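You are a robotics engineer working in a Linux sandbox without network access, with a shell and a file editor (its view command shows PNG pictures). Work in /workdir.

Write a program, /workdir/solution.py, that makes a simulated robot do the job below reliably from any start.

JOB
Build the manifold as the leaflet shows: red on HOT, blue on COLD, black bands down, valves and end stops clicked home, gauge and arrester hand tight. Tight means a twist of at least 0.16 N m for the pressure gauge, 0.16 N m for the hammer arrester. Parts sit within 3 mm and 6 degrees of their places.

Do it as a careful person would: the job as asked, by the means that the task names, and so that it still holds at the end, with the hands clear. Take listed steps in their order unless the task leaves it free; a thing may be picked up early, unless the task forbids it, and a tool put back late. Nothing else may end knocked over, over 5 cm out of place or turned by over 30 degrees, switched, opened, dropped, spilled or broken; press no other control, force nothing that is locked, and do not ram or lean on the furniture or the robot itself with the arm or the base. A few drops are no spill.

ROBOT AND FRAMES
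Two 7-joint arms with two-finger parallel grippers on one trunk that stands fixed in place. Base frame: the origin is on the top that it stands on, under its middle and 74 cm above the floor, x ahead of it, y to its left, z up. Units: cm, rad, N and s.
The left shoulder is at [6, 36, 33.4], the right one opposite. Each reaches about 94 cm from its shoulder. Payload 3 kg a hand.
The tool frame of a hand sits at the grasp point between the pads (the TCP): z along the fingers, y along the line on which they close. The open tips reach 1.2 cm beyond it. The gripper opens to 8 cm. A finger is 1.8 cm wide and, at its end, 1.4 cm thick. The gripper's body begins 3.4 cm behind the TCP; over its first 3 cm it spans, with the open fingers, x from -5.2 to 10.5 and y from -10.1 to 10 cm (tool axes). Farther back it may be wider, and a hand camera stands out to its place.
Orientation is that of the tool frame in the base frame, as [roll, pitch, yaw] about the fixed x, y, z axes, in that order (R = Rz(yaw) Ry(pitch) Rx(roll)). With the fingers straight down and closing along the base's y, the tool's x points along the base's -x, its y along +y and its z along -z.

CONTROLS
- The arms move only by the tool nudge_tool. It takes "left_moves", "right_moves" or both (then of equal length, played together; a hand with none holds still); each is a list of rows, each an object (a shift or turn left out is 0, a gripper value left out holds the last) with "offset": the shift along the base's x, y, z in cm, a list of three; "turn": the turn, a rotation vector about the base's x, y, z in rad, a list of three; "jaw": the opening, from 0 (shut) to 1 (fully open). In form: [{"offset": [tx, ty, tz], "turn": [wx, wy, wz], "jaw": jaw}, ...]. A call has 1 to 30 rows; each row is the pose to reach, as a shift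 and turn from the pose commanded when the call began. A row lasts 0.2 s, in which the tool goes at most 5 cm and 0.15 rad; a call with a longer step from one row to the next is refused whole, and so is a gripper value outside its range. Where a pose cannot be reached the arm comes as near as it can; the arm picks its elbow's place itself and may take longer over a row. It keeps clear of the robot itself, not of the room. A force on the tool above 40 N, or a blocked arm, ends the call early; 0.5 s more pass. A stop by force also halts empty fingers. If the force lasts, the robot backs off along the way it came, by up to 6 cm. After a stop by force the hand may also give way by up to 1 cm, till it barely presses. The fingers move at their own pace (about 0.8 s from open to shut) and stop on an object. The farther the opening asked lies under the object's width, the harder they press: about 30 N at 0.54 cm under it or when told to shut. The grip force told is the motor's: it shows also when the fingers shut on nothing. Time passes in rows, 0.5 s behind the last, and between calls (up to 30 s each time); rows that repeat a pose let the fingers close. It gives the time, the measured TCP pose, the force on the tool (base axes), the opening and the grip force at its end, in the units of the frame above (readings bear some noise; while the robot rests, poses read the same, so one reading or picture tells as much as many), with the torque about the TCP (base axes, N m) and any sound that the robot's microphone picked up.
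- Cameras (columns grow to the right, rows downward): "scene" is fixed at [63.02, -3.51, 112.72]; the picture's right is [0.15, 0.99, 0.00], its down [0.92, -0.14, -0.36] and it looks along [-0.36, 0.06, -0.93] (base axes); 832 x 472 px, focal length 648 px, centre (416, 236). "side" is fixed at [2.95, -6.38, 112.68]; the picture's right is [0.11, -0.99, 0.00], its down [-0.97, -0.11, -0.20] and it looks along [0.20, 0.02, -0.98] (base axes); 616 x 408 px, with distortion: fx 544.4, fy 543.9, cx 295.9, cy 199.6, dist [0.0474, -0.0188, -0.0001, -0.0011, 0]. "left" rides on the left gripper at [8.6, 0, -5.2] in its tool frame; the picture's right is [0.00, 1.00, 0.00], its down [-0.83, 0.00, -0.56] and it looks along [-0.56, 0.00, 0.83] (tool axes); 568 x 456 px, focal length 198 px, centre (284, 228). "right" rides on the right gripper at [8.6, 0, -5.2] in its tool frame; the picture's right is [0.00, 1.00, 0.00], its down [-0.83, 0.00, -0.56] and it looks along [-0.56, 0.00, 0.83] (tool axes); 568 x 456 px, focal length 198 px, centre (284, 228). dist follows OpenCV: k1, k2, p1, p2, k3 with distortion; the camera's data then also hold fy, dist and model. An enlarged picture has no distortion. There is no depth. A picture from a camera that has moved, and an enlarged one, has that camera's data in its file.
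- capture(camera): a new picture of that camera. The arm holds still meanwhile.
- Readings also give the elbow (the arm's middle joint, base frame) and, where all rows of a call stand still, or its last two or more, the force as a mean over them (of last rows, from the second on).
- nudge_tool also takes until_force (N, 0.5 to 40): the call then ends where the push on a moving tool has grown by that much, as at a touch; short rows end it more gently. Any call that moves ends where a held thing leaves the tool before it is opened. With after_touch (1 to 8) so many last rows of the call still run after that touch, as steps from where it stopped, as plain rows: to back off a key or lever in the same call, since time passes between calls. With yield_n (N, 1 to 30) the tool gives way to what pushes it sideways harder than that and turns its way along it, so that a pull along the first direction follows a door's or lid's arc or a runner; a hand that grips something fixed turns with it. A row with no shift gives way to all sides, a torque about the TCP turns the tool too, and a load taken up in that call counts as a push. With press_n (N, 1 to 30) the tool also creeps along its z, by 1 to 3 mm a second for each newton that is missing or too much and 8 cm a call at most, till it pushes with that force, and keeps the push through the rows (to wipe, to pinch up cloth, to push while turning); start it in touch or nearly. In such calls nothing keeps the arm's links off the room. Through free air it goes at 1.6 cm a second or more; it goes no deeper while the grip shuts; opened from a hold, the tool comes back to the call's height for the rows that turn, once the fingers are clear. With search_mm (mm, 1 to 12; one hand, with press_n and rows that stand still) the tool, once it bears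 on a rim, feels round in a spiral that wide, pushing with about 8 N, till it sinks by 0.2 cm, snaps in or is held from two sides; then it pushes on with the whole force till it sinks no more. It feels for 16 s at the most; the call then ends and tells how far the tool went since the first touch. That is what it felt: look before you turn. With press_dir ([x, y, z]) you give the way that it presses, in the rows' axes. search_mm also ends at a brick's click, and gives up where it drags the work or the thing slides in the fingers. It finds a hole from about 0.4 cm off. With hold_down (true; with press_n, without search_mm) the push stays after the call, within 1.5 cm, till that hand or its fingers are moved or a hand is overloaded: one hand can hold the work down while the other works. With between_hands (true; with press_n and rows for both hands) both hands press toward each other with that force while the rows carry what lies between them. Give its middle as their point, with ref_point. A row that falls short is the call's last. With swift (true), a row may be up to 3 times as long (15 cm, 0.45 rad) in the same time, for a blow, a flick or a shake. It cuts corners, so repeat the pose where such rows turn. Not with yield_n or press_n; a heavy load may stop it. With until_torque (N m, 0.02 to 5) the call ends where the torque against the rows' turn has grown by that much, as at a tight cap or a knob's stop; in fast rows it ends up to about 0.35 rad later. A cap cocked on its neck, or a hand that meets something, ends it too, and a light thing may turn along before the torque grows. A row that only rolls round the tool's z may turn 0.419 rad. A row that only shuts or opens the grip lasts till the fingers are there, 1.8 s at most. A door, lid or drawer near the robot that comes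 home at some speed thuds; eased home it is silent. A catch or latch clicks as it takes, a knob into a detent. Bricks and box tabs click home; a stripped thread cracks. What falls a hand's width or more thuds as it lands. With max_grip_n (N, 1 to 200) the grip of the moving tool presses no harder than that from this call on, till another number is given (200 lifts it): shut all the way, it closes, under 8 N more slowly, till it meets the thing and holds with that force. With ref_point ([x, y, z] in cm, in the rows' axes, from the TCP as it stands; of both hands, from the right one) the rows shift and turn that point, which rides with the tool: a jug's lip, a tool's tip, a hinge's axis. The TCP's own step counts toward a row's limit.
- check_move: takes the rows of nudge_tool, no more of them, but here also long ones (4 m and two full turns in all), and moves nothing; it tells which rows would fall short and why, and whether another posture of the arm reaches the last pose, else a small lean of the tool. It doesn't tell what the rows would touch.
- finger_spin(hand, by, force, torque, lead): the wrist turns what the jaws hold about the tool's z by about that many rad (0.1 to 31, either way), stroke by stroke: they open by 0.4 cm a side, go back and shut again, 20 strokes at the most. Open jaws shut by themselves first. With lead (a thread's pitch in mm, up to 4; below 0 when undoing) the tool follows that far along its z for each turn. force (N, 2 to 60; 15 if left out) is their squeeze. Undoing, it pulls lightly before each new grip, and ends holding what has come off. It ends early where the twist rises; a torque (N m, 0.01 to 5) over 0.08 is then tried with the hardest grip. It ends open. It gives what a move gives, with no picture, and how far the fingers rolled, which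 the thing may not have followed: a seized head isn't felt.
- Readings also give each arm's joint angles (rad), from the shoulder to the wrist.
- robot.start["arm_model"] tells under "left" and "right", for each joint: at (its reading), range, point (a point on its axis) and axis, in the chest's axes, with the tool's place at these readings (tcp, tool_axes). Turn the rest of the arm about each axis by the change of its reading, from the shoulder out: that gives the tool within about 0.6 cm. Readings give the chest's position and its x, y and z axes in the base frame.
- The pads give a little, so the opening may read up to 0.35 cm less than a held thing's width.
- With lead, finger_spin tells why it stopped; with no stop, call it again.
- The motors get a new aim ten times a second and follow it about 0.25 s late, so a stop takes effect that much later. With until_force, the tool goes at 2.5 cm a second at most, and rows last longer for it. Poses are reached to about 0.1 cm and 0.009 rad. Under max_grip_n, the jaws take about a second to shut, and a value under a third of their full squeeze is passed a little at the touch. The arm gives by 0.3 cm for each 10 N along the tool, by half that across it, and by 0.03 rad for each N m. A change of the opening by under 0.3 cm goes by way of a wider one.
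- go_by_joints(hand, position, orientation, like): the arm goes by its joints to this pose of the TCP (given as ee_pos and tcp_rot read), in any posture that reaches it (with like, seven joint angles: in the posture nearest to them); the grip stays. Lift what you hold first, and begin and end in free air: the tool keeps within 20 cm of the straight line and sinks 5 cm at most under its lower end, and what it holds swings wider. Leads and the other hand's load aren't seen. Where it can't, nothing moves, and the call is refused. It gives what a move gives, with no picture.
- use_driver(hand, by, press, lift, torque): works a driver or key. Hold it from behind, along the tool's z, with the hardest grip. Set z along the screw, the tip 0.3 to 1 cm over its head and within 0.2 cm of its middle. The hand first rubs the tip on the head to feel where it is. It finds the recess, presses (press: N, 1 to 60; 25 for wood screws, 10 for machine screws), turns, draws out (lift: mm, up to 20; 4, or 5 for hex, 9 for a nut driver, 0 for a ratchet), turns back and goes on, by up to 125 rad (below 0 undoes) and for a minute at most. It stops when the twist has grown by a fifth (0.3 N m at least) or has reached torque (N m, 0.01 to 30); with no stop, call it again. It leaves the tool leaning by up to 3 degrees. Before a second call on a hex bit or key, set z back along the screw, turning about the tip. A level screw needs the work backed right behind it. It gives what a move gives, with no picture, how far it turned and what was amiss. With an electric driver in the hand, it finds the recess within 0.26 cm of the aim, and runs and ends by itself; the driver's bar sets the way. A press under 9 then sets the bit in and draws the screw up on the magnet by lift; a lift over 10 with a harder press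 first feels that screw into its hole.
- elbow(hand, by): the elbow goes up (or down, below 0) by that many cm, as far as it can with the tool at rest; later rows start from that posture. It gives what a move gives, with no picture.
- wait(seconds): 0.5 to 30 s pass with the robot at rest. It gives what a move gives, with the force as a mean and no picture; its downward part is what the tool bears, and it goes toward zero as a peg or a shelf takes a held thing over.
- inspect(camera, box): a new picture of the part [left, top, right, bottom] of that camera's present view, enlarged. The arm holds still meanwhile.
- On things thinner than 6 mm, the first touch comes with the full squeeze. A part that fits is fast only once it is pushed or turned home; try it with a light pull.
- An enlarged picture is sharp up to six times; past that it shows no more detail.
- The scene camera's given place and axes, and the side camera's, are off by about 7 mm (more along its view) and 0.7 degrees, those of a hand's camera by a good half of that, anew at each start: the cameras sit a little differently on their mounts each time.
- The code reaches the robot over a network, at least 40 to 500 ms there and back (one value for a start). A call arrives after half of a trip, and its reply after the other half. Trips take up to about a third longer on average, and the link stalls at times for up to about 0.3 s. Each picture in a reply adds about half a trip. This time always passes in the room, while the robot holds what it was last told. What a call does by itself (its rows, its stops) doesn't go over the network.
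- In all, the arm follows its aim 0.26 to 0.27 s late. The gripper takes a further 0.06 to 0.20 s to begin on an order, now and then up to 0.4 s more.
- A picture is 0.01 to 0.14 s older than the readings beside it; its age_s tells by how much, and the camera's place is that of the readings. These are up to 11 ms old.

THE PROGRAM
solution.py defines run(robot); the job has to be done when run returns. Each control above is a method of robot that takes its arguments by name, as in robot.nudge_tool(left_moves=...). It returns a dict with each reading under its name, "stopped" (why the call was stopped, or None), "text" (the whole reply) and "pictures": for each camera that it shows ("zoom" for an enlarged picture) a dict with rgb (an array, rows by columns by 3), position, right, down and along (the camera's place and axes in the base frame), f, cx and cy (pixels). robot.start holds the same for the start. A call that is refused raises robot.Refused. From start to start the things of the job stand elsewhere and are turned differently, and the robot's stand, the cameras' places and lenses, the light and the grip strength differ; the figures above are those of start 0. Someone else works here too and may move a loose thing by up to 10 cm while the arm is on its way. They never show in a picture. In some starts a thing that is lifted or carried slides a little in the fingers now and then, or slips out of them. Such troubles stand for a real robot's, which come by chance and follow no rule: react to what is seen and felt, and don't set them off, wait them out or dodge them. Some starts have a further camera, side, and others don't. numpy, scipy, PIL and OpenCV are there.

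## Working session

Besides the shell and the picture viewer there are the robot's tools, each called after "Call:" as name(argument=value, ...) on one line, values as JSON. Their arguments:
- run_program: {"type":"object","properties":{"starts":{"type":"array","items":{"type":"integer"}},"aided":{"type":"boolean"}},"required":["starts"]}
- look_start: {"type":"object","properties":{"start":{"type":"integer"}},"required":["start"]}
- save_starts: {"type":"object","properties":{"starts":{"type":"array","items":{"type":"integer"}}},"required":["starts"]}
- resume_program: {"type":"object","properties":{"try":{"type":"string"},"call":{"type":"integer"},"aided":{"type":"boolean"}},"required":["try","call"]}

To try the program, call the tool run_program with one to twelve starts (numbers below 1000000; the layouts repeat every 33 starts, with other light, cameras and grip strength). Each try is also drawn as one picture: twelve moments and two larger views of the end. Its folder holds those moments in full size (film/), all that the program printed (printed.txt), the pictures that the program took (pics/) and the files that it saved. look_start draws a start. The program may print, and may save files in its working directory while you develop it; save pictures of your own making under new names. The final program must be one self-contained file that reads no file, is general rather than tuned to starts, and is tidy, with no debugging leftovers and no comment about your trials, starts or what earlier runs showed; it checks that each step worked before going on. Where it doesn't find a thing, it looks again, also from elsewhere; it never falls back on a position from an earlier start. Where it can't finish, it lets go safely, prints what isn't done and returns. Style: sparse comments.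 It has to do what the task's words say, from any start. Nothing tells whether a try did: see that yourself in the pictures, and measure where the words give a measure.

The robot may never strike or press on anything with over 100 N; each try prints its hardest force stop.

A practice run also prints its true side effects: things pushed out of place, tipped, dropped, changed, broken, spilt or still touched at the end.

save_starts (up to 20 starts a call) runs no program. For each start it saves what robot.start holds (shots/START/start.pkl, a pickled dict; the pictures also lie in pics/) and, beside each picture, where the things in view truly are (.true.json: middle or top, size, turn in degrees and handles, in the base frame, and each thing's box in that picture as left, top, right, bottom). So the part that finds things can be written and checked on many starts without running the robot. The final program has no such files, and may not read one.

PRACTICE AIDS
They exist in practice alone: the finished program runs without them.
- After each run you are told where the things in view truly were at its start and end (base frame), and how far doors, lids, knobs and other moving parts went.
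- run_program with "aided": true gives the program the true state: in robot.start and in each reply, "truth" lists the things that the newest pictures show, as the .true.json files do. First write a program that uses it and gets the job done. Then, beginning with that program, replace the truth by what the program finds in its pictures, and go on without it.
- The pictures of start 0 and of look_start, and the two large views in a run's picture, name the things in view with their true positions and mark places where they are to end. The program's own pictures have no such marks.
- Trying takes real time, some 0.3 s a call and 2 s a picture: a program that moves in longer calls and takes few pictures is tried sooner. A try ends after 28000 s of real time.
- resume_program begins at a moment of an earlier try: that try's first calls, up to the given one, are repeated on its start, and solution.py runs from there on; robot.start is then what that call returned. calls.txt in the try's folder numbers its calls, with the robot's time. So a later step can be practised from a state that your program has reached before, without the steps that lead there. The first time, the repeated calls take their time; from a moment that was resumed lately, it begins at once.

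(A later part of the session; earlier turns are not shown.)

```bash
cd /workdir && sed -n 1275,1921p solution.py | head -c 29500
```

```text
# ---------------------------------------------------------------- the job

# The height of each part's foot when it is home, and how deep it has then gone in.
HOME = {GAUGE: (7.1, 1.1), ARRESTER: (7.1, 1.1), VALVE: (7.68, 2.2), RISER: (11.85, 1.83), STOP: (17.85, 1.8)}
PUSH = {VALVE: 32, RISER: 8, STOP: 22}
TWIST, HOVER = 0.24, SLIDE + 0.8
ZONES = [(-22, -18), (-8, -30), (10, -26), (17, -3), (13, 32), (-6, 33)]


@dataclass(eq=False)
class Seat:
    """A place in the manifold, and the part that sits there."""
    name: str
    goal: Part
    below: "Seat" = None
    part: Part = None
    fast: bool = False
    surveys: int = 0

    def takes(self, part):
        return part.shape is self.goal.shape and part.colour == self.goal.colour

    def aim(self):
        """The goal, moved over the mouth of the part below as that really stands."""
        if not (self.below and self.below.part):
            return self.goal
        return self.goal.shifted((self.below.part.top - self.goal.p) * [1, 1, 0])

    def gap(self, part):
        """How far the part's foot is over its home."""
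        return part.p[2] - self.goal.p[2]

    def error(self):
        """How far the part is off its place sideways or turned; 1 is as much as is safe."""
        if self.goal.shape in THREADED:
            return 0.0
        offset = self.part.top - self.goal.top if self.below else self.part.middle - self.goal.middle
        return max(np.hypot(*offset[:2]) / 0.3, np.linalg.norm(rotvec(self.part.R @ self.goal.R.T)) / np.radians(4.5))


def leaflet_steps(board):
    """The seats in the leaflet's order. The valves' handles point away from the HOT side."""
    def seat(shape, x, y, colour=None, below=None):
        goal = Part(shape, board.at([x, y, HOME[shape][0]]), turn(UP * (board.yaw + np.pi)), colour)
        number = "" if shape in THREADED else f" {round(2 - y / 7)}"
        return Seat(f"{shape.name}{number} on {'HOT' if x == HOT else 'COLD'}", goal, below)

    outlets = [(x, y, colour) for x, colour in ((HOT, RED), (COLD, BLUE)) for y in STUBS[2::-1, 1]]
    valves = [seat(VALVE, *outlet) for outlet in outlets]
    risers = [seat(RISER, *outlet, valve) for outlet, valve in zip(outlets, valves)]
    stops = [seat(STOP, x, y, None, riser) for (x, y, _), riser in zip(outlets, risers)]
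    return [[seat(GAUGE, COLD, PORT_Y), seat(ARRESTER, HOT, PORT_Y)], valves[:3], valves[3:], risers[:3], risers[3:], stops]


class Job:
    def __init__(self, robot):
        self.robot, self.arms = robot, [Arm(robot, "left"), Arm(robot, "right")]
        self.arm, self.board, self.ground = self.arms[0], None, None
        self.fixed, self.barred = [box([-20, -76, 0], [100, 76, 25])], None
        self.steps, self.loose, self.eyes, self.tried = [], [], [], []
        self.doubt, self.taken = None, None

    @property
    def seats(self):
        return [seat for step in self.steps for seat in step]

    def things(self, without=()):
        return [part for part in self.loose + [seat.part for seat in self.seats if seat.part] if part not in without]

    def bench(self, without=(), extra=()):
        return Bench(TRUNK + self.fixed + all_hulls(self.things(without) + list(extra)))

    def seat_bench(self, seat):
        return self.bench([other.part for other in self.seats if np.linalg.norm((other.goal.p - seat.goal.p)[:2]) < 1])

    def occluders(self, part):
        near = [other for other in self.things([part]) + self.board.fittings() if np.linalg.norm((other.middle - part.middle)[:2]) < 20]
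        return all_hulls([other for other in near if other.shape not in (STUB, RISER) or other.top[2] > part.middle[2] + 1], 0.1)

    # -------- getting about

    def park(self, arm):
        away = np.linalg.norm(arm.p - arm.rest) > 3
        if away:
            self.go(arm.rest, tool(0.0), arm=arm)
        if arm.contortion > (0.4 if away else 1.0):
            arm.unwind(arm.p)

    def use(self, arm):
        self.arm = arm
        self.park(self.arms[arm is self.arms[0]])
        if arm.contortion > 1.0:
            self.park(arm)

    def way(self, arm, p, R, back=0):
        """Legs to a point that far behind the pose, from where the arm can go on to it and get up and away again; else None."""
        clear = p - STANDOFF * R[:, 2]
        for berth, legs in arm.routes(p + back, R, self.bench()):
            onward = [(p, R), (clear, R), (arm.outside(np.r_[clear[:2], max(clear[2], 27)], R, berth, clear), R)]
            if arm.can_follow(legs + onward * bool(np.any(back))):
                return legs
        return None

    def go(self, p, R, opening=None, arm=None):
        arm = arm or self.arm
        legs = self.way(arm, p, R) or next((legs for _, legs in arm.routes(p, R, self.bench())), None)
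        if legs is None:
            raise Setback(f"the {arm.name} arm finds no free way")
        arm.follow(legs, opening)

    def let_go(self, opening=None):
        arm = self.arm
        arm.held = None
        arm.jaws(opening or arm.width + SPARE)
        arm.move(arm.p - STANDOFF * arm.R[:, 2], pace=2.0)

    # -------- looking

    def look_at(self, target, half, count):
        """Views from several sides, by the hand in use unless the place is on the other one's side or it finds no way."""
        arms, views = sorted(self.arms, key=lambda arm: -arm.side * target[1] - 24 * (arm is self.arm)), []
        for arm in arms * 2:
            self.use(arm)
            for p, R in viewpoints(arm, target, self.bench(), self.eyes, count + 2):
                if legs := self.way(arm, p, R):
                    arm.follow(legs, 8.0)
                    views.append(arm.look(target, half))
                if len(views) == count:
                    self.eyes = self.eyes[-16:]
                    return views
        raise Setback("the place cannot be seen")

    def find_jig(self):
        """Finds the board, calibrates both cameras on it, and returns the views taken."""
        for arm in self.arms:
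            self.park(arm)
        for arm, x in product(self.arms, (36, 48)):
            self.use(arm)
            self.go(np.array([x, 0.0, 32]), tool(-0.3 * arm.side), 8.0)
            views = [arm.look()]
            arm.camera.wood = np.median(chroma(views[0].rgb[60:260, 140:420]).reshape(-1, 2), 0)
            board = find_board(views[0])
            if board:
                self.fixed = [box([-20, -76, 0], [100, 76, 12]), board.at(box([22, -60, 0], [60, 60, 25]))]
                views += self.stub_views(arm, board) + self.stub_views(self.arms[arm is self.arms[0]], board)
                if calibrate(views[1:], board):
                    views[0].settle()
                    self.board, self.steps = board, leaflet_steps(board)
                    return views
        raise Stuck("the board was not found")

    def stub_views(self, arm, board):
        self.use(arm)
        views = []
        for roll, aside, z, lean in ((0.8, 6, 22, 0), (2.1, -6, 21, 0), (-0.3, 0, 16, 0), (-0.8, 0, 20, 0.5), (-2.1, 6, 22, 0)):
            yaw = bearing(board.p - arm.shoulder) + arm.side * (roll - np.pi / 4)
            self.go(board.p + (1.5 + 8 * lean) * heading(yaw) + aside * heading(yaw + np.pi / 2) + UP * z, tool(yaw, lean), 8.0)
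            views.append(arm.look())
        return views

    def survey(self, views=()):
        """Looks over the whole table for the leaflet and the loose parts."""
        board, views = self.board, list(views)
        for zone in sorted((board.at([*zone, 3]) for zone in ZONES), key=lambda zone: -self.arm.side * zone[1]):
            views += self.look_at(zone, 19, 2)
        if not self.ground:
            furniture = find_leaflet(views, board) + [board.at(hull) for hull in TRAY]
            woodwork = [board.at(hull) for hull in (MAT, *WOODWORK)]
            self.fixed = furniture + woodwork + all_hulls(board.fittings())
            self.ground, self.barred = Bench(woodwork), Bench(furniture + TRUNK)
        self.search(views, board.p, 60)

    def search(self, views, centre, radius):
        """Finds anew the loose parts within that far of the centre."""
        self.loose = [part for part in self.loose if np.linalg.norm((part.middle - centre)[:2]) > radius]
        search = Search(views, self.board.hulls() + all_hulls(self.things(), 0.2), self.ground)
        table = self.board.at(TABLE + np.sign(TABLE) * [8, 3, 0])
        seeds = search.seeds(np.maximum(centre - radius - 3, table.min(0)), np.minimum(centre + radius + 3, table.max(0)))
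        seeds = [seed for seed in seeds if np.linalg.norm((seed - centre)[:2]) < radius + 3 and self.barred.height(self.barred.bare, seed) < 3.5
                 and all(np.linalg.norm((seed - arm.shoulder)[:2]) > 8.5 for arm in self.arms)]
        for part in search.parts(seeds, {seat.goal.shape for seat in self.seats if not seat.part}):
            if part.gaps(self.ground)[0] < 1.0 and all(np.linalg.norm(part.middle - other.middle) > 1.5 for other in self.things()):
                self.loose.append(grounded(part))

    def missing(self):
        empty = [seat for seat in self.seats if not seat.part]
        return [seat for seat in empty if sum(seat.takes(part) for part in self.loose) < sum(seat.takes(other.goal) for other in empty)]

    def look_again(self, seat):
        """Backs away from the place where something went wrong and finds out how things stand there."""
        place, self.doubt = self.doubt, None
        self.let_go(min(self.arm.width + 2.5, 8))
        if np.linalg.norm((place - seat.goal.p)[:2]) < 4:
            self.inspect([seat])
        if not seat.part:
            self.search_near(place)

    def search_near(self, place):
        place = np.r_[place[:2], 2]
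        self.search(self.look_at(place, 15, 3), place, 14)
        if self.missing():
            self.survey()

    def confirm(self, part, views):
        """The part's pose from close by."""
        others = self.occluders(part)
        give = (0.5, 0.5, 0.03, 0.015, 0.015, 0.015) if part.standing else (0.5, 0.5, 0.2, 0.1, 0.1, 0.2)
        fit = refine(part, views, others, self.ground, give, reach=0.5)
        if fit.match < 0.45 or np.linalg.norm(fit.middle - part.middle) > 0.6:
            raise Setback(f"the {part.shape.name} is not where it was", part.middle)
        if part in self.loose and len(views) == 1:
            flipped = part.shape in (RISER, STOP) and np.diff(likeness([fit, fit.reversed()], views, others)[1]) > 0.35
            seen = fit.reversed() if flipped else dress(fit, views, 0.35)
            if seen.colour != fit.colour or np.linalg.norm(rotvec(seen.R @ fit.R.T)) > 0.25:
                self.loose[self.loose.index(part)] = seen
                raise Setback(f"the {part.shape.name} is not as it seemed")
        return true_handle(fit, views, others, self.ground)

    def check_hold(self):
        """Measures how the part sits in the fingers, since it may have slid down or been knocked askew."""
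        arm, part = self.arm, self.arm.load
        view, others = arm.look(part.middle - UP * 0.8, part.shape.length / 2 + 1.9), self.occluders(part)
        axes = frame(arm.R @ (arm.R[2] * [1, 0, 1]), np.cross(arm.R[:, 1], UP))
        fits, scores = [], []
        for tilts in ([0], [-0.15, 0.15, -0.3, 0.3, -0.45, 0.45]):
            for tilt, slide in product(tilts, np.arange(5) * 0.6):
                guess = part.shifted(-arm.p - slide * axes[:, 2]).carried(arm.p, turn(tilt * arm.R[:, 1]))
                fit = refine(guess, [view], others, self.ground, (0.08, 0.03, 0.3, 0.005, 0.05, 0.005), axes)
                aside, _, down = (fit.middle - guess.middle) @ axes - [0, 0, slide]
                fits.append(fit)
                scores.append(fit.match - 2 * abs(aside) - 0.1 * abs(down) - 0.3 * abs(tilt))
            if max(fit.match for fit in fits) > (0.85 if part.shape is RISER else 0.55):
                break
        agreement, contrast = likeness(fits, [view], others)
        fit = fits[np.argmax(scores + agreement + 0.3 * contrast)]
        if fit.match > 0.4:
            arm.held = true_handle(fit, [view], others, self.ground).within(arm.p, arm.R)
        return fit.match > 0.4

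    def track(self, views, pairs=()):
        """Follows the board, which slides easily, by its bare stubs and by pairs of expected and seen points."""
        arm, pairs = self.arm, list(pairs)
        stubs = [seat.goal.at(STUB_TOP - seat.goal.p[2]) for seat in self.seats if seat.goal.shape is VALVE and not seat.part]
        hulls = all_hulls(self.things() + ([arm.load] if arm.held else []), 0.5)
        for view in views:
            hidden = view.cover([hull for hull in hulls if hull[:, 2].max() > STUB_TOP]).view(np.uint8)
            shown = [stub for stub in stubs if view.sees(stub) and not sample(hidden, view.project(stub))]
            for reach in (1.2, 3.0):
                found = [(stub, view.onto(uv, STUB_TOP)) for stub in shown if (uv := stub_centre(view, stub, reach)) is not None]
                if found:
                    break
            pairs += found
        if not pairs:
            return
        expected, seen = np.array(pairs).transpose(1, 0, 2) - self.board.p

        def misfit(x):
            return np.r_[np.ravel((expected @ turn(UP * x[2]).T - seen)[:, :2] + x[:2]), 0.2 * x[:2], 4 * x[2]]

        fit = least_squares(misfit, np.r_[np.median(seen - expected, 0)[:2], 0], loss="soft_l1", f_scale=0.04)
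        if views and (np.hypot(*fit.fun[:-3].reshape(-1, 2).T) < 0.15).sum() < 2 and np.abs(seen - expected).max() > 0.3:
            return
        R = turn(UP * fit.x[2])
        p = self.board.p + np.r_[fit.x[:2], 0] - R @ self.board.p
        for seat in self.seats:
            seat.goal, seat.part = seat.goal.carried(p, R), seat.part and seat.part.carried(p, R)

    def inspect(self, seats):
        """Measures what sits in these seats."""
        middle = np.mean([seat.goal.middle for seat in seats], 0)
        views = self.look_at(middle, 4 + max(np.linalg.norm(seat.goal.p - middle) for seat in seats), 3)
        self.track(views)
        fits = {}
        for seat in seats:
            aim, others = seat.aim(), self.occluders(seat.part or seat.aim())
            fit = replace(aim, match=0.0)
            for shift in (*np.outer([0, 0.7, 1.4], UP), *0.7 * heading(YAWS[::12]), *1.4 * heading(YAWS[::8])):
                if fit.match < 0.7:
                    other = refine(aim.shifted(shift), views, others, self.ground, (0.2, 0.2, 0.5, 0.05, 0.05, 0.01))
                    fit = max(fit, other, key=lambda fit: fit.match - (0.3 if seat.fast else 0.08) * np.linalg.norm(fit.p - aim.p))
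            fits[seat] = true_handle(dress(fit, views), views, others, self.ground) if fit.match > 0.4 else None
        valves = [(seat.goal.at(1.5), fit.at(1.5)) for seat, fit in fits.items() if fit and seat.fast and fit.shape is VALVE]
        if len(valves) > 2:
            self.track([], valves)
        for seat, fit in fits.items():
            home = fit is not None and seat.gap(fit) < 0.35
            if seat.fast and not home and len(seats) > 1:
                self.inspect([seat])
            else:
                seat.part, seat.fast = fit, seat.fast and home

    # -------- handling

    def seatings(self, seat):
        bench = self.seat_bench(seat)
        return {arm: seat_costs(arm, seat.goal, bench) for arm in self.arms}

    def options(self, parts, seatings, benches):
        """Grasps of these parts by either arm, the cheapest first; awkward ones only once the plain ones are used up."""
        def ranked(part, arm, plain):
            by_the_ends = () if plain else end_grasps(arm, part, benches[part])
            for grasp in merge(grasps(arm, part, benches[part], seatings[arm], plain), by_the_ends, key=lambda grasp: grasp.cost):
                failed = [other for other in self.tried if other.arm is arm and np.linalg.norm(other.part.middle - part.middle) < 1.0]
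                if not any(np.linalg.norm(other.p - grasp.p) < 0.8 * other.scope and np.linalg.norm(other.R - grasp.R) < 0.3 * other.scope
                           for other in failed):
                    yield replace(grasp, cost=grasp.cost + sum(other.scope for other in failed) + 0.3 * (arm is not self.arm))

        def both(plain):
            return [ranked(part, arm, plain) for part in parts for arm in self.arms]

        for grasp in merge(*both(True), key=lambda grasp: grasp.cost):
            if grasp.cost > 7:
                break
            yield grasp
        yield from merge(*both(True), *both(False), key=lambda grasp: grasp.cost)

    def choose(self, parts, seat):
        for grasp in islice(self.options(parts, self.seatings(seat), {part: self.bench([part]) for part in parts}), 80):
            self.use(grasp.arm)
            if abs(self.arm.width - grasp.opening) > 0.4:
                self.arm.jaws(grasp.opening)
            if self.way(self.arm, grasp.p, grasp.R, -STANDOFF * grasp.R[:, 2]):
                return grasp
            self.tried.append(replace(grasp, scope=0.5))
        return None

    def take_hold(self, grasp, force=FULL):
        """Looks, goes in along the fingers, looks once more and grips."""
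        arm, part = grasp.arm, grasp.part
        hold, half = part.within(grasp.p, grasp.R), part.shape.length / 2 + 1.5
        self.tried.append(grasp)
        self.go(grasp.p - STANDOFF * grasp.R[:, 2], grasp.R, grasp.opening)
        views = [arm.look(part.middle, half)]
        p, R = self.confirm(part, views).tool_for(hold)
        arm.move(p - 0.8 * STANDOFF * R[:, 2], R, rest=1)
        if arm.move(p - 0.7 * R[:, 2], R, pace=0.5, rest=2, until_force=4) and arm.move(p, R, pace=0.2, rest=2, until_force=4):
            arm.home_in(p, R, 0.1)
        if np.linalg.norm(arm.p - p) > 0.7:
            raise Setback(f"the hand did not get to the {part.shape.name}", part.middle)
        views.append(arm.look(part.middle, half))
        hold = self.confirm(part, views).within(arm.p, arm.R)
        arm.jaws(breadth(hold))
        arm.squeeze(force)
        if not -0.5 < arm.width - breadth(hold) < 0.7:
            raise Setback(f"the fingers missed the {part.shape.name}", part.middle)
        arm.held = squared(hold)
        self.tried.remove(grasp)

    def pick(self, grasp):
        self.take_hold(grasp)
        self.loose.remove(grasp.part)
        self.taken = grasp
        self.arm.move(self.arm.outside(self.arm.p + UP * 3, self.arm.R, 15), pace=1.0, rest=1)

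    def set_down(self, seat, away_from=()):
        """Puts the held part where it can be taken better, or else back where it was."""
        arm, seatings = self.arm, self.seatings(seat)
        later = self.bench(extra=[other.goal for other in self.seats[:self.seats.index(seat)]])
        self.tried.append(replace(self.taken, scope=3.0))
        places, visited = [], [grasp.part for grasp in self.tried if grasp.scope > 1 and not grasp.part.upright]
        for p, R, part in islice(resting_places(arm, self.bench(), self.board, away_from), 200):
            cost = min((grasp.cost for hand in self.arms for grasp in islice(grasps(hand, part, later, seatings[hand]), 1)), default=40)
            cost += 3 * sum(np.linalg.norm(part.middle - other.middle) < 8 and part.R[:, 2] @ other.R[:, 2] > 0.7 for other in visited)
            places.append((cost + 0.02 * len(places), p, R, part))
            if len(places) >= 6 and min(place[0] for place in places) < 4 + 0.07 * len(places):
                break
        places = [place[1:] for place in sorted(places, key=lambda place: place[0])[:25]]
        old_place = *self.taken.part.tool_for(arm.held), self.taken.part
        p, R, part = next((place for place in places if self.way(arm, *place[:2], UP * HOVER)), old_place)
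        aim = arm.held.carried(p, R)
        self.go(p + UP * HOVER, R)
        self.check_hold()
        arm.lower(*aim.tool_for(arm.held), 0.6, 2.5)
        arm.unload()
        self.loose.append(part)
        self.let_go()
        if not part.standing:
            self.search_near(part.middle)

    def insert(self, seat, plans=3):
        """Carries the held part to its seat and gets it caught there; tells whether that worked, or None if it is not held for that."""
        arm, shape, aim = self.arm, seat.goal.shape, seat.aim()
        grip, depth = GRIPS[shape], HOME[shape][1]
        spins = turn(np.outer([0.0] if shape is VALVE else YAWS, UP))
        R = spins @ aim.R @ arm.held.R.T
        cost = with_leeway(sweep_costs(arm, self.seat_bench(seat), aim.p - R @ arm.held.p, R, [grip.width + SPARE]), shape)

        def pose(spin, rise=0.0):
            return replace(seat.aim(), R=spin @ seat.goal.R).shifted(UP * rise).tool_for(arm.held)

        def fit_to_insert():
            return abs(upright_lean(arm.held.R[:, 2])) < 1.12 and pad_contact(grip.stretch, arm.held.p, arm.held.R[:, 2]) > FIRM

        choices = [spins[k] for k in np.argsort(cost)[:24:3] if np.isfinite(cost[k]) and fit_to_insert()]
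        spin = next((spin for spin in choices if self.way(arm, *pose(spin), UP * (depth + HOVER))), None)
        if spin is None:
            return None
        self.go(*pose(spin, depth + HOVER))
        for rim in (depth - 0.25, depth - 0.7):
            if not seat.below:
                self.track([arm.look()])
            if not (self.check_hold() and fit_to_insert()):
                break
            if np.linalg.norm(rotvec(pose(spin)[1] @ arm.R.T)) > 0.15 and plans > 1:
                return self.insert(seat, plans - 1)
            arm.heard = ""
            if shape in THREADED:
                arm.squeeze(GENTLE)
            if not arm.lower(*pose(spin, rim), depth + 0.4 - rim, 0.45):
                arm.press(3)
                if seat.gap(arm.load) > rim:
                    arm.press(9, rest=10, search_mm=3.5)
            if seat.gap(arm.load) < depth - 0.25 and self.catch(seat):
                return True
            arm.move(arm.p + UP * (depth + 0.4 - seat.gap(arm.load)), pace=0.3)
            arm.squeeze(FULL)
            arm.move(*pose(spin, depth + HOVER), pace=1.0, rest=2)
        return False

    def catch(self, seat):
        return self.start_thread() if seat.goal.shape in THREADED else self.press_home(seat)

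    def press_home(self, seat):
        """Pushes in short steps, giving way to the side so that nothing jams or ends up crooked."""
        arm, shape = self.arm, seat.goal.shape
        for _ in range(30):
            push = arm.force - arm.zero
            if seat.fast or "snap" in arm.heard or push[2] > PUSH[shape] or seat.gap(arm.load) < -1.0:
                break
            arm.move(arm.p + np.clip(0.015 * push, -0.1, 0.1) * [1, 1, 0] - UP * 0.2, rest=2)
        bottomed = push[2] > PUSH[shape] and -0.9 < seat.gap(arm.load) < 0.5
        arm.unload()
        return seat.fast or "snap" in arm.heard or bottomed and (shape is not VALVE or arm.is_caught(0.68))

    def start_thread(self):
        """Turns the part under a light push till its thread takes."""
        arm, roll = self.arm, turn(-0.35 * UP)
        for _ in range(3):
            arm.press(3)
            arm.press(3, arm.load.p + roll @ (arm.p - arm.load.p), roll @ arm.R, rest=2)
            if arm.is_caught():
                return True
        return False

    def screw_home(self, seat):
        """Spins a started part tight; one that is held askew is only let go, to be taken anew."""
        arm, hold = self.arm, self.arm.held
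        seat.part, opening = arm.load, arm.width + SPARE
        arm.unload()
        if np.abs(hold.R[0, 2]) < 0.04 and abs(hold.at(GRIPS[hold.shape].height)[0]) < 0.15:
            arm.held, centre, middle = None, arm.p, arm.R
            for _ in range(9):
                arm.read(self.robot.finger_spin(hand=arm.name, by=2 * np.pi, lead=1.4, torque=0.08))
                if "no room" in arm.stopped:
                    arm.move(R=middle)
                elif "nothing" in arm.stopped:
                    break
                elif arm.stopped and self.tighten(90 / breadth(hold)):
                    self.track([], [(seat.goal.p, arm.p)] * bool(np.linalg.norm((arm.p - seat.goal.p)[:2]) > 0.4))
                    seat.part, seat.fast = seat.goal, True
                    break
                arm.move(arm.p + np.clip(centre - arm.p, -0.2, 0.2) * [1, 1, 0])
        self.let_go(opening)

    def tighten(self, force):
        """Twists on in small steps; tells whether the part then holds against a steady twist."""
        arm, twists = self.arm, [0.0, 0.0]
        arm.move(R=turn(UP * max(-1.8 - arm.posture(arm.p, arm.R)[1], 0)) @ arm.R)
        arm.squeeze(force)
        while len(twists) < 30 and min(twists[-2:]) < TWIST:
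            arm.move(R=turn(-UP * np.interp(twists[-1], [0.17, TWIST], [0.025, 0.006])) @ arm.R, rest=2)
            twists.append(abs(arm.moment[2]))
        arm.jaws(arm.width + SPARE)
        return min(twists[-2:]) >= TWIST

    def grip_in_seat(self, seat):
        """Takes hold of a part that is in its seat but not yet right, sets it straight and gets it caught, or else lifts it out."""
        arm, part, bench = self.arm, seat.part, self.seat_bench(seat)
        aim = (seat.goal if seat.fast else seat.aim()).shifted(UP * seat.gap(part))
        if part.shape is VALVE:
            off = rotvec(part.R @ aim.R.T)[2]
            aim.R = turn(UP * (off - np.clip(off, -1.1, 1.1))) @ aim.R
            grip, R = FLATS, tool(bearing(aim.R[:, 0]) + YAWS[::12])
        else:
            part.R = frame(part.R[:, 2], aim.R[:, 0])
            grip, R = GRIPS[part.shape], tool(*every(YAWS[::2], 0.0 if part.shape in THREADED else LEANS[5:12:2]))
        p, now = np.tile(part.at(grip.height), (len(R), 1)), R if part.shape in THREADED else part.R @ aim.R.T @ R
        cost = sum(sweep_costs(arm, bench, p, axes, [grip.width + SPARE]) for axes in (R, now)) + 3 * np.abs(R[:, 2, 0])
        for k in np.argsort(cost)[:20]:
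            if np.isfinite(cost[k]) and self.way(arm, p[k], now[k], -STANDOFF * now[k, :, 2]):
                break
        else:
            self.use(self.arms[arm is self.arms[0]])
            raise Setback(f"the {arm.name} hand cannot get at the {seat.name}")
        self.take_hold(Grasp(cost[k], arm, part, p[k], now[k], grip.width + SPARE), GENTLE if part.shape in THREADED else FULL)
        arm.held.R = frame(arm.held.R[:, 2], aim.R[:, 0] @ R[k])
        arm.zero, arm.heard = np.zeros(3), ""
        if part.shape in THREADED and arm.is_caught():
            return True
        if arm.move(*aim.tool_for(arm.held), pace=0.1, rest=2, until_force=25):
            arm.home_in(*aim.tool_for(arm.held))
        if self.catch(seat):
            return True
        seat.part, seat.fast = None, False
        arm.move(arm.p + UP * (HOME[part.shape][1] + 1), pace=0.3)
        arm.squeeze(FULL)
        return False

    # -------- the leaflet

    def persist(self, action, seat):
        """Repeats the action as long as it asks for another go or meets with a setback, which is cleared up first."""
        for arm in self.arms:
            arm.bumps.clear()
        for _ in range(18):
            try:
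                if self.arm.held:
                    self.set_down(seat)
                if self.doubt is not None:
                    self.look_again(seat)
                if not action(seat):
                    return
            except (Setback, self.robot.Refused) as setback:
                print(f"{seat.name}: {setback}")
                self.doubt = getattr(setback, "place", None)
        raise Stuck(f"too much went wrong with the {seat.name}")

    def fit(self, seat):
        if seat.below and not seat.below.fast:
            self.persist(self.fit, seat.below)
            self.inspect([seat.below])
        elif seat.part:
            self.make_fast(seat, self.grip_in_seat(seat))
        elif grasp := self.choose([part for part in self.loose if seat.takes(part)], seat):
            self.pick(grasp)
            self.make_fast(seat, self.insert(seat))
        elif seat.surveys and self.make_room(seat):
            self.tried.clear()
        elif seat.surveys < 3:
            seat.surveys += 1
            self.tried.clear()
            self.inspect([seat])
            self.survey()
        else:
            raise Stuck(f"no {seat.goal.shape.name} is in sight and in reach")
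        return not seat.fast

    def make_fast(self, seat, caught):
        """Finishes with a part that is caught in its seat; any other is put down for a new try."""
        if not caught:
            self.set_down(seat)
            if caught is not None:
                self.inspect([seat.below] if seat.below else [other for other in self.seats if other.part or other is seat])
        elif seat.goal.shape in THREADED:
            self.screw_home(seat)
            if not seat.fast:
                self.inspect([seat])
        else:
            pushed_twice, seat.part = seat.part is not None, seat.aim()
            self.let_go()
            seat.fast = "snap" in self.arm.heard or pushed_twice or seat.goal.shape is RISER

    def make_room(self, seat):
        """Moves aside a loose part that keeps the hands from the part wanted; tells whether there was one."""
        wanted, bare = [part for part in self.loose if seat.takes(part)], self.bench(self.loose)
        others = {part: Bench(part.hulls()) for part in self.loose if part not in wanted}

        def blockers(grasp):
            return [part for part, bench in others.items() if np.isinf(sweep_costs(grasp.arm, bench, grasp
```

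```bash
cd /workdir && sed -n 1780,1921p solution.py; grep -v "nudge_tool$\|check_move$\|inspect$" runs/056_start686/calls.txt | awk '{print $4,$5,$6,$7,$8}' | sort | uniq -c
```

```text
        seat.part, seat.fast = None, False
        arm.move(arm.p + UP * (HOME[part.shape][1] + 1), pace=0.3)
        arm.squeeze(FULL)
        return False

    # -------- the leaflet

    def persist(self, action, seat):
        """Repeats the action as long as it asks for another go or meets with a setback, which is cleared up first."""
        for arm in self.arms:
            arm.bumps.clear()
        for _ in range(18):
            try:
                if self.arm.held:
                    self.set_down(seat)
                if self.doubt is not None:
                    self.look_again(seat)
                if not action(seat):
                    return
            except (Setback, self.robot.Refused) as setback:
                print(f"{seat.name}: {setback}")
                self.doubt = getattr(setback, "place", None)
        raise Stuck(f"too much went wrong with the {seat.name}")

    def fit(self, seat):
        if seat.below and not seat.below.fast:
            self.persist(self.fit, seat.below)
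            self.inspect([seat.below])
        elif seat.part:
            self.make_fast(seat, self.grip_in_seat(seat))
        elif grasp := self.choose([part for part in self.loose if seat.takes(part)], seat):
            self.pick(grasp)
            self.make_fast(seat, self.insert(seat))
        elif seat.surveys and self.make_room(seat):
            self.tried.clear()
        elif seat.surveys < 3:
            seat.surveys += 1
            self.tried.clear()
            self.inspect([seat])
            self.survey()
        else:
            raise Stuck(f"no {seat.goal.shape.name} is in sight and in reach")
        return not seat.fast

    def make_fast(self, seat, caught):
        """Finishes with a part that is caught in its seat; any other is put down for a new try."""
        if not caught:
            self.set_down(seat)
            if caught is not None:
                self.inspect([seat.below] if seat.below else [other for other in self.seats if other.part or other is seat])
        elif seat.goal.shape in THREADED:
            self.screw_home(seat)
            if not seat.fast:
                self.inspect([seat])
        else:
            pushed_twice, seat.part = seat.part is not None, seat.aim()
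            self.let_go()
            seat.fast = "snap" in self.arm.heard or pushed_twice or seat.goal.shape is RISER

    def make_room(self, seat):
        """Moves aside a loose part that keeps the hands from the part wanted; tells whether there was one."""
        wanted, bare = [part for part in self.loose if seat.takes(part)], self.bench(self.loose)
        others = {part: Bench(part.hulls()) for part in self.loose if part not in wanted}

        def blockers(grasp):
            return [part for part, bench in others.items() if np.isinf(sweep_costs(grasp.arm, bench, grasp.p[None], grasp.R[None], [grasp.opening]))]

        crowds = map(blockers, islice(self.options(wanted, self.seatings(seat), dict.fromkeys(wanted, bare)), 0, 200, 5))
        for part in dict.fromkeys(part for crowd in sorted(crowds, key=len) for part in crowd):
            home = next(other for other in self.seats[::-1] if other.takes(part))
            if grasp := self.choose([part], home):
                self.pick(grasp)
                self.set_down(home, wanted)
                return True
        return False

    def bring_out(self, seat):
        """Moves into the open, while there is still room, an end stop that the finished columns would shut in."""
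        columns = [other.goal for step in self.steps[:-1] for other in step]
        seatings, stops = self.seatings(seat), [part for part in self.loose if seat.takes(part)]
        for part in stops:
            later = self.bench([other for other in self.loose if other is part or other not in stops], columns)
            cost = min((grasp.cost for grasp in islice(self.options([part], seatings, {part: later}), 1)), default=99)
            grasp = self.choose([part], seat) if cost > 12 else None
            if grasp and grasp.cost < cost - 3:
                self.pick(grasp)
                return True
        return False

    def build(self):
        self.survey(self.find_jig())
        if self.missing():
            self.survey()
        with suppress(Stuck):
            self.persist(self.bring_out, self.steps[-1][0])
        for step in self.steps:
            todo = step
            for limit in (0.8, 0.9, 1.0, np.inf, np.inf):
                for seat in todo:
                    self.persist(self.fit, seat)
                self.persist(lambda _: self.inspect(step), step[0])
                todo = [seat for seat in step if not seat.fast or seat.error() > limit]
                if not todo:
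                    break
            else:
                raise Stuck(f"the {todo[0].name} does not stay in its place")

    def finish(self):
        """Puts down whatever is still held and takes the hands away."""
        for _ in range(3):
            try:
                if self.arm.held:
                    self.set_down(self.steps[-1][0])
                elif self.doubt is not None:
                    self.let_go()
                for arm in self.arms:
                    self.park(arm)
                return
            except Setback as setback:
                print(setback)
                self.doubt = None
                if self.arm.held:
                    self.arm.move(self.arm.p * [1, 1, 0], pace=0.5, until_force=3)
                self.let_go()


def grounded(part):
    """The part, put on the table, the mat or the woodwork if it stands that close to one."""
    lowest = min(part.p[2], part.top[2])
    gap = min((level - lowest for level in (0, MAT_TOP, 2.8)), key=abs)
    return part.shifted(UP * gap) if part.standing and abs(gap) < 0.45 else part


def run(robot):
    job = Job(robot)
    for stage in (job.build, job.finish):
        try:
            stage()
        except Exception as trouble:
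            print(f"Stopped: {trouble}")
    undone = [seat.name for seat in job.seats if not seat.fast or seat.error() > 1] if job.steps else ["the whole manifold"]
    print(f"Not done: {', '.join(undone)}" if undone else "The manifold is built.")
     19 capture    
      8 finger_spin    
      3 go_by_joints    
```

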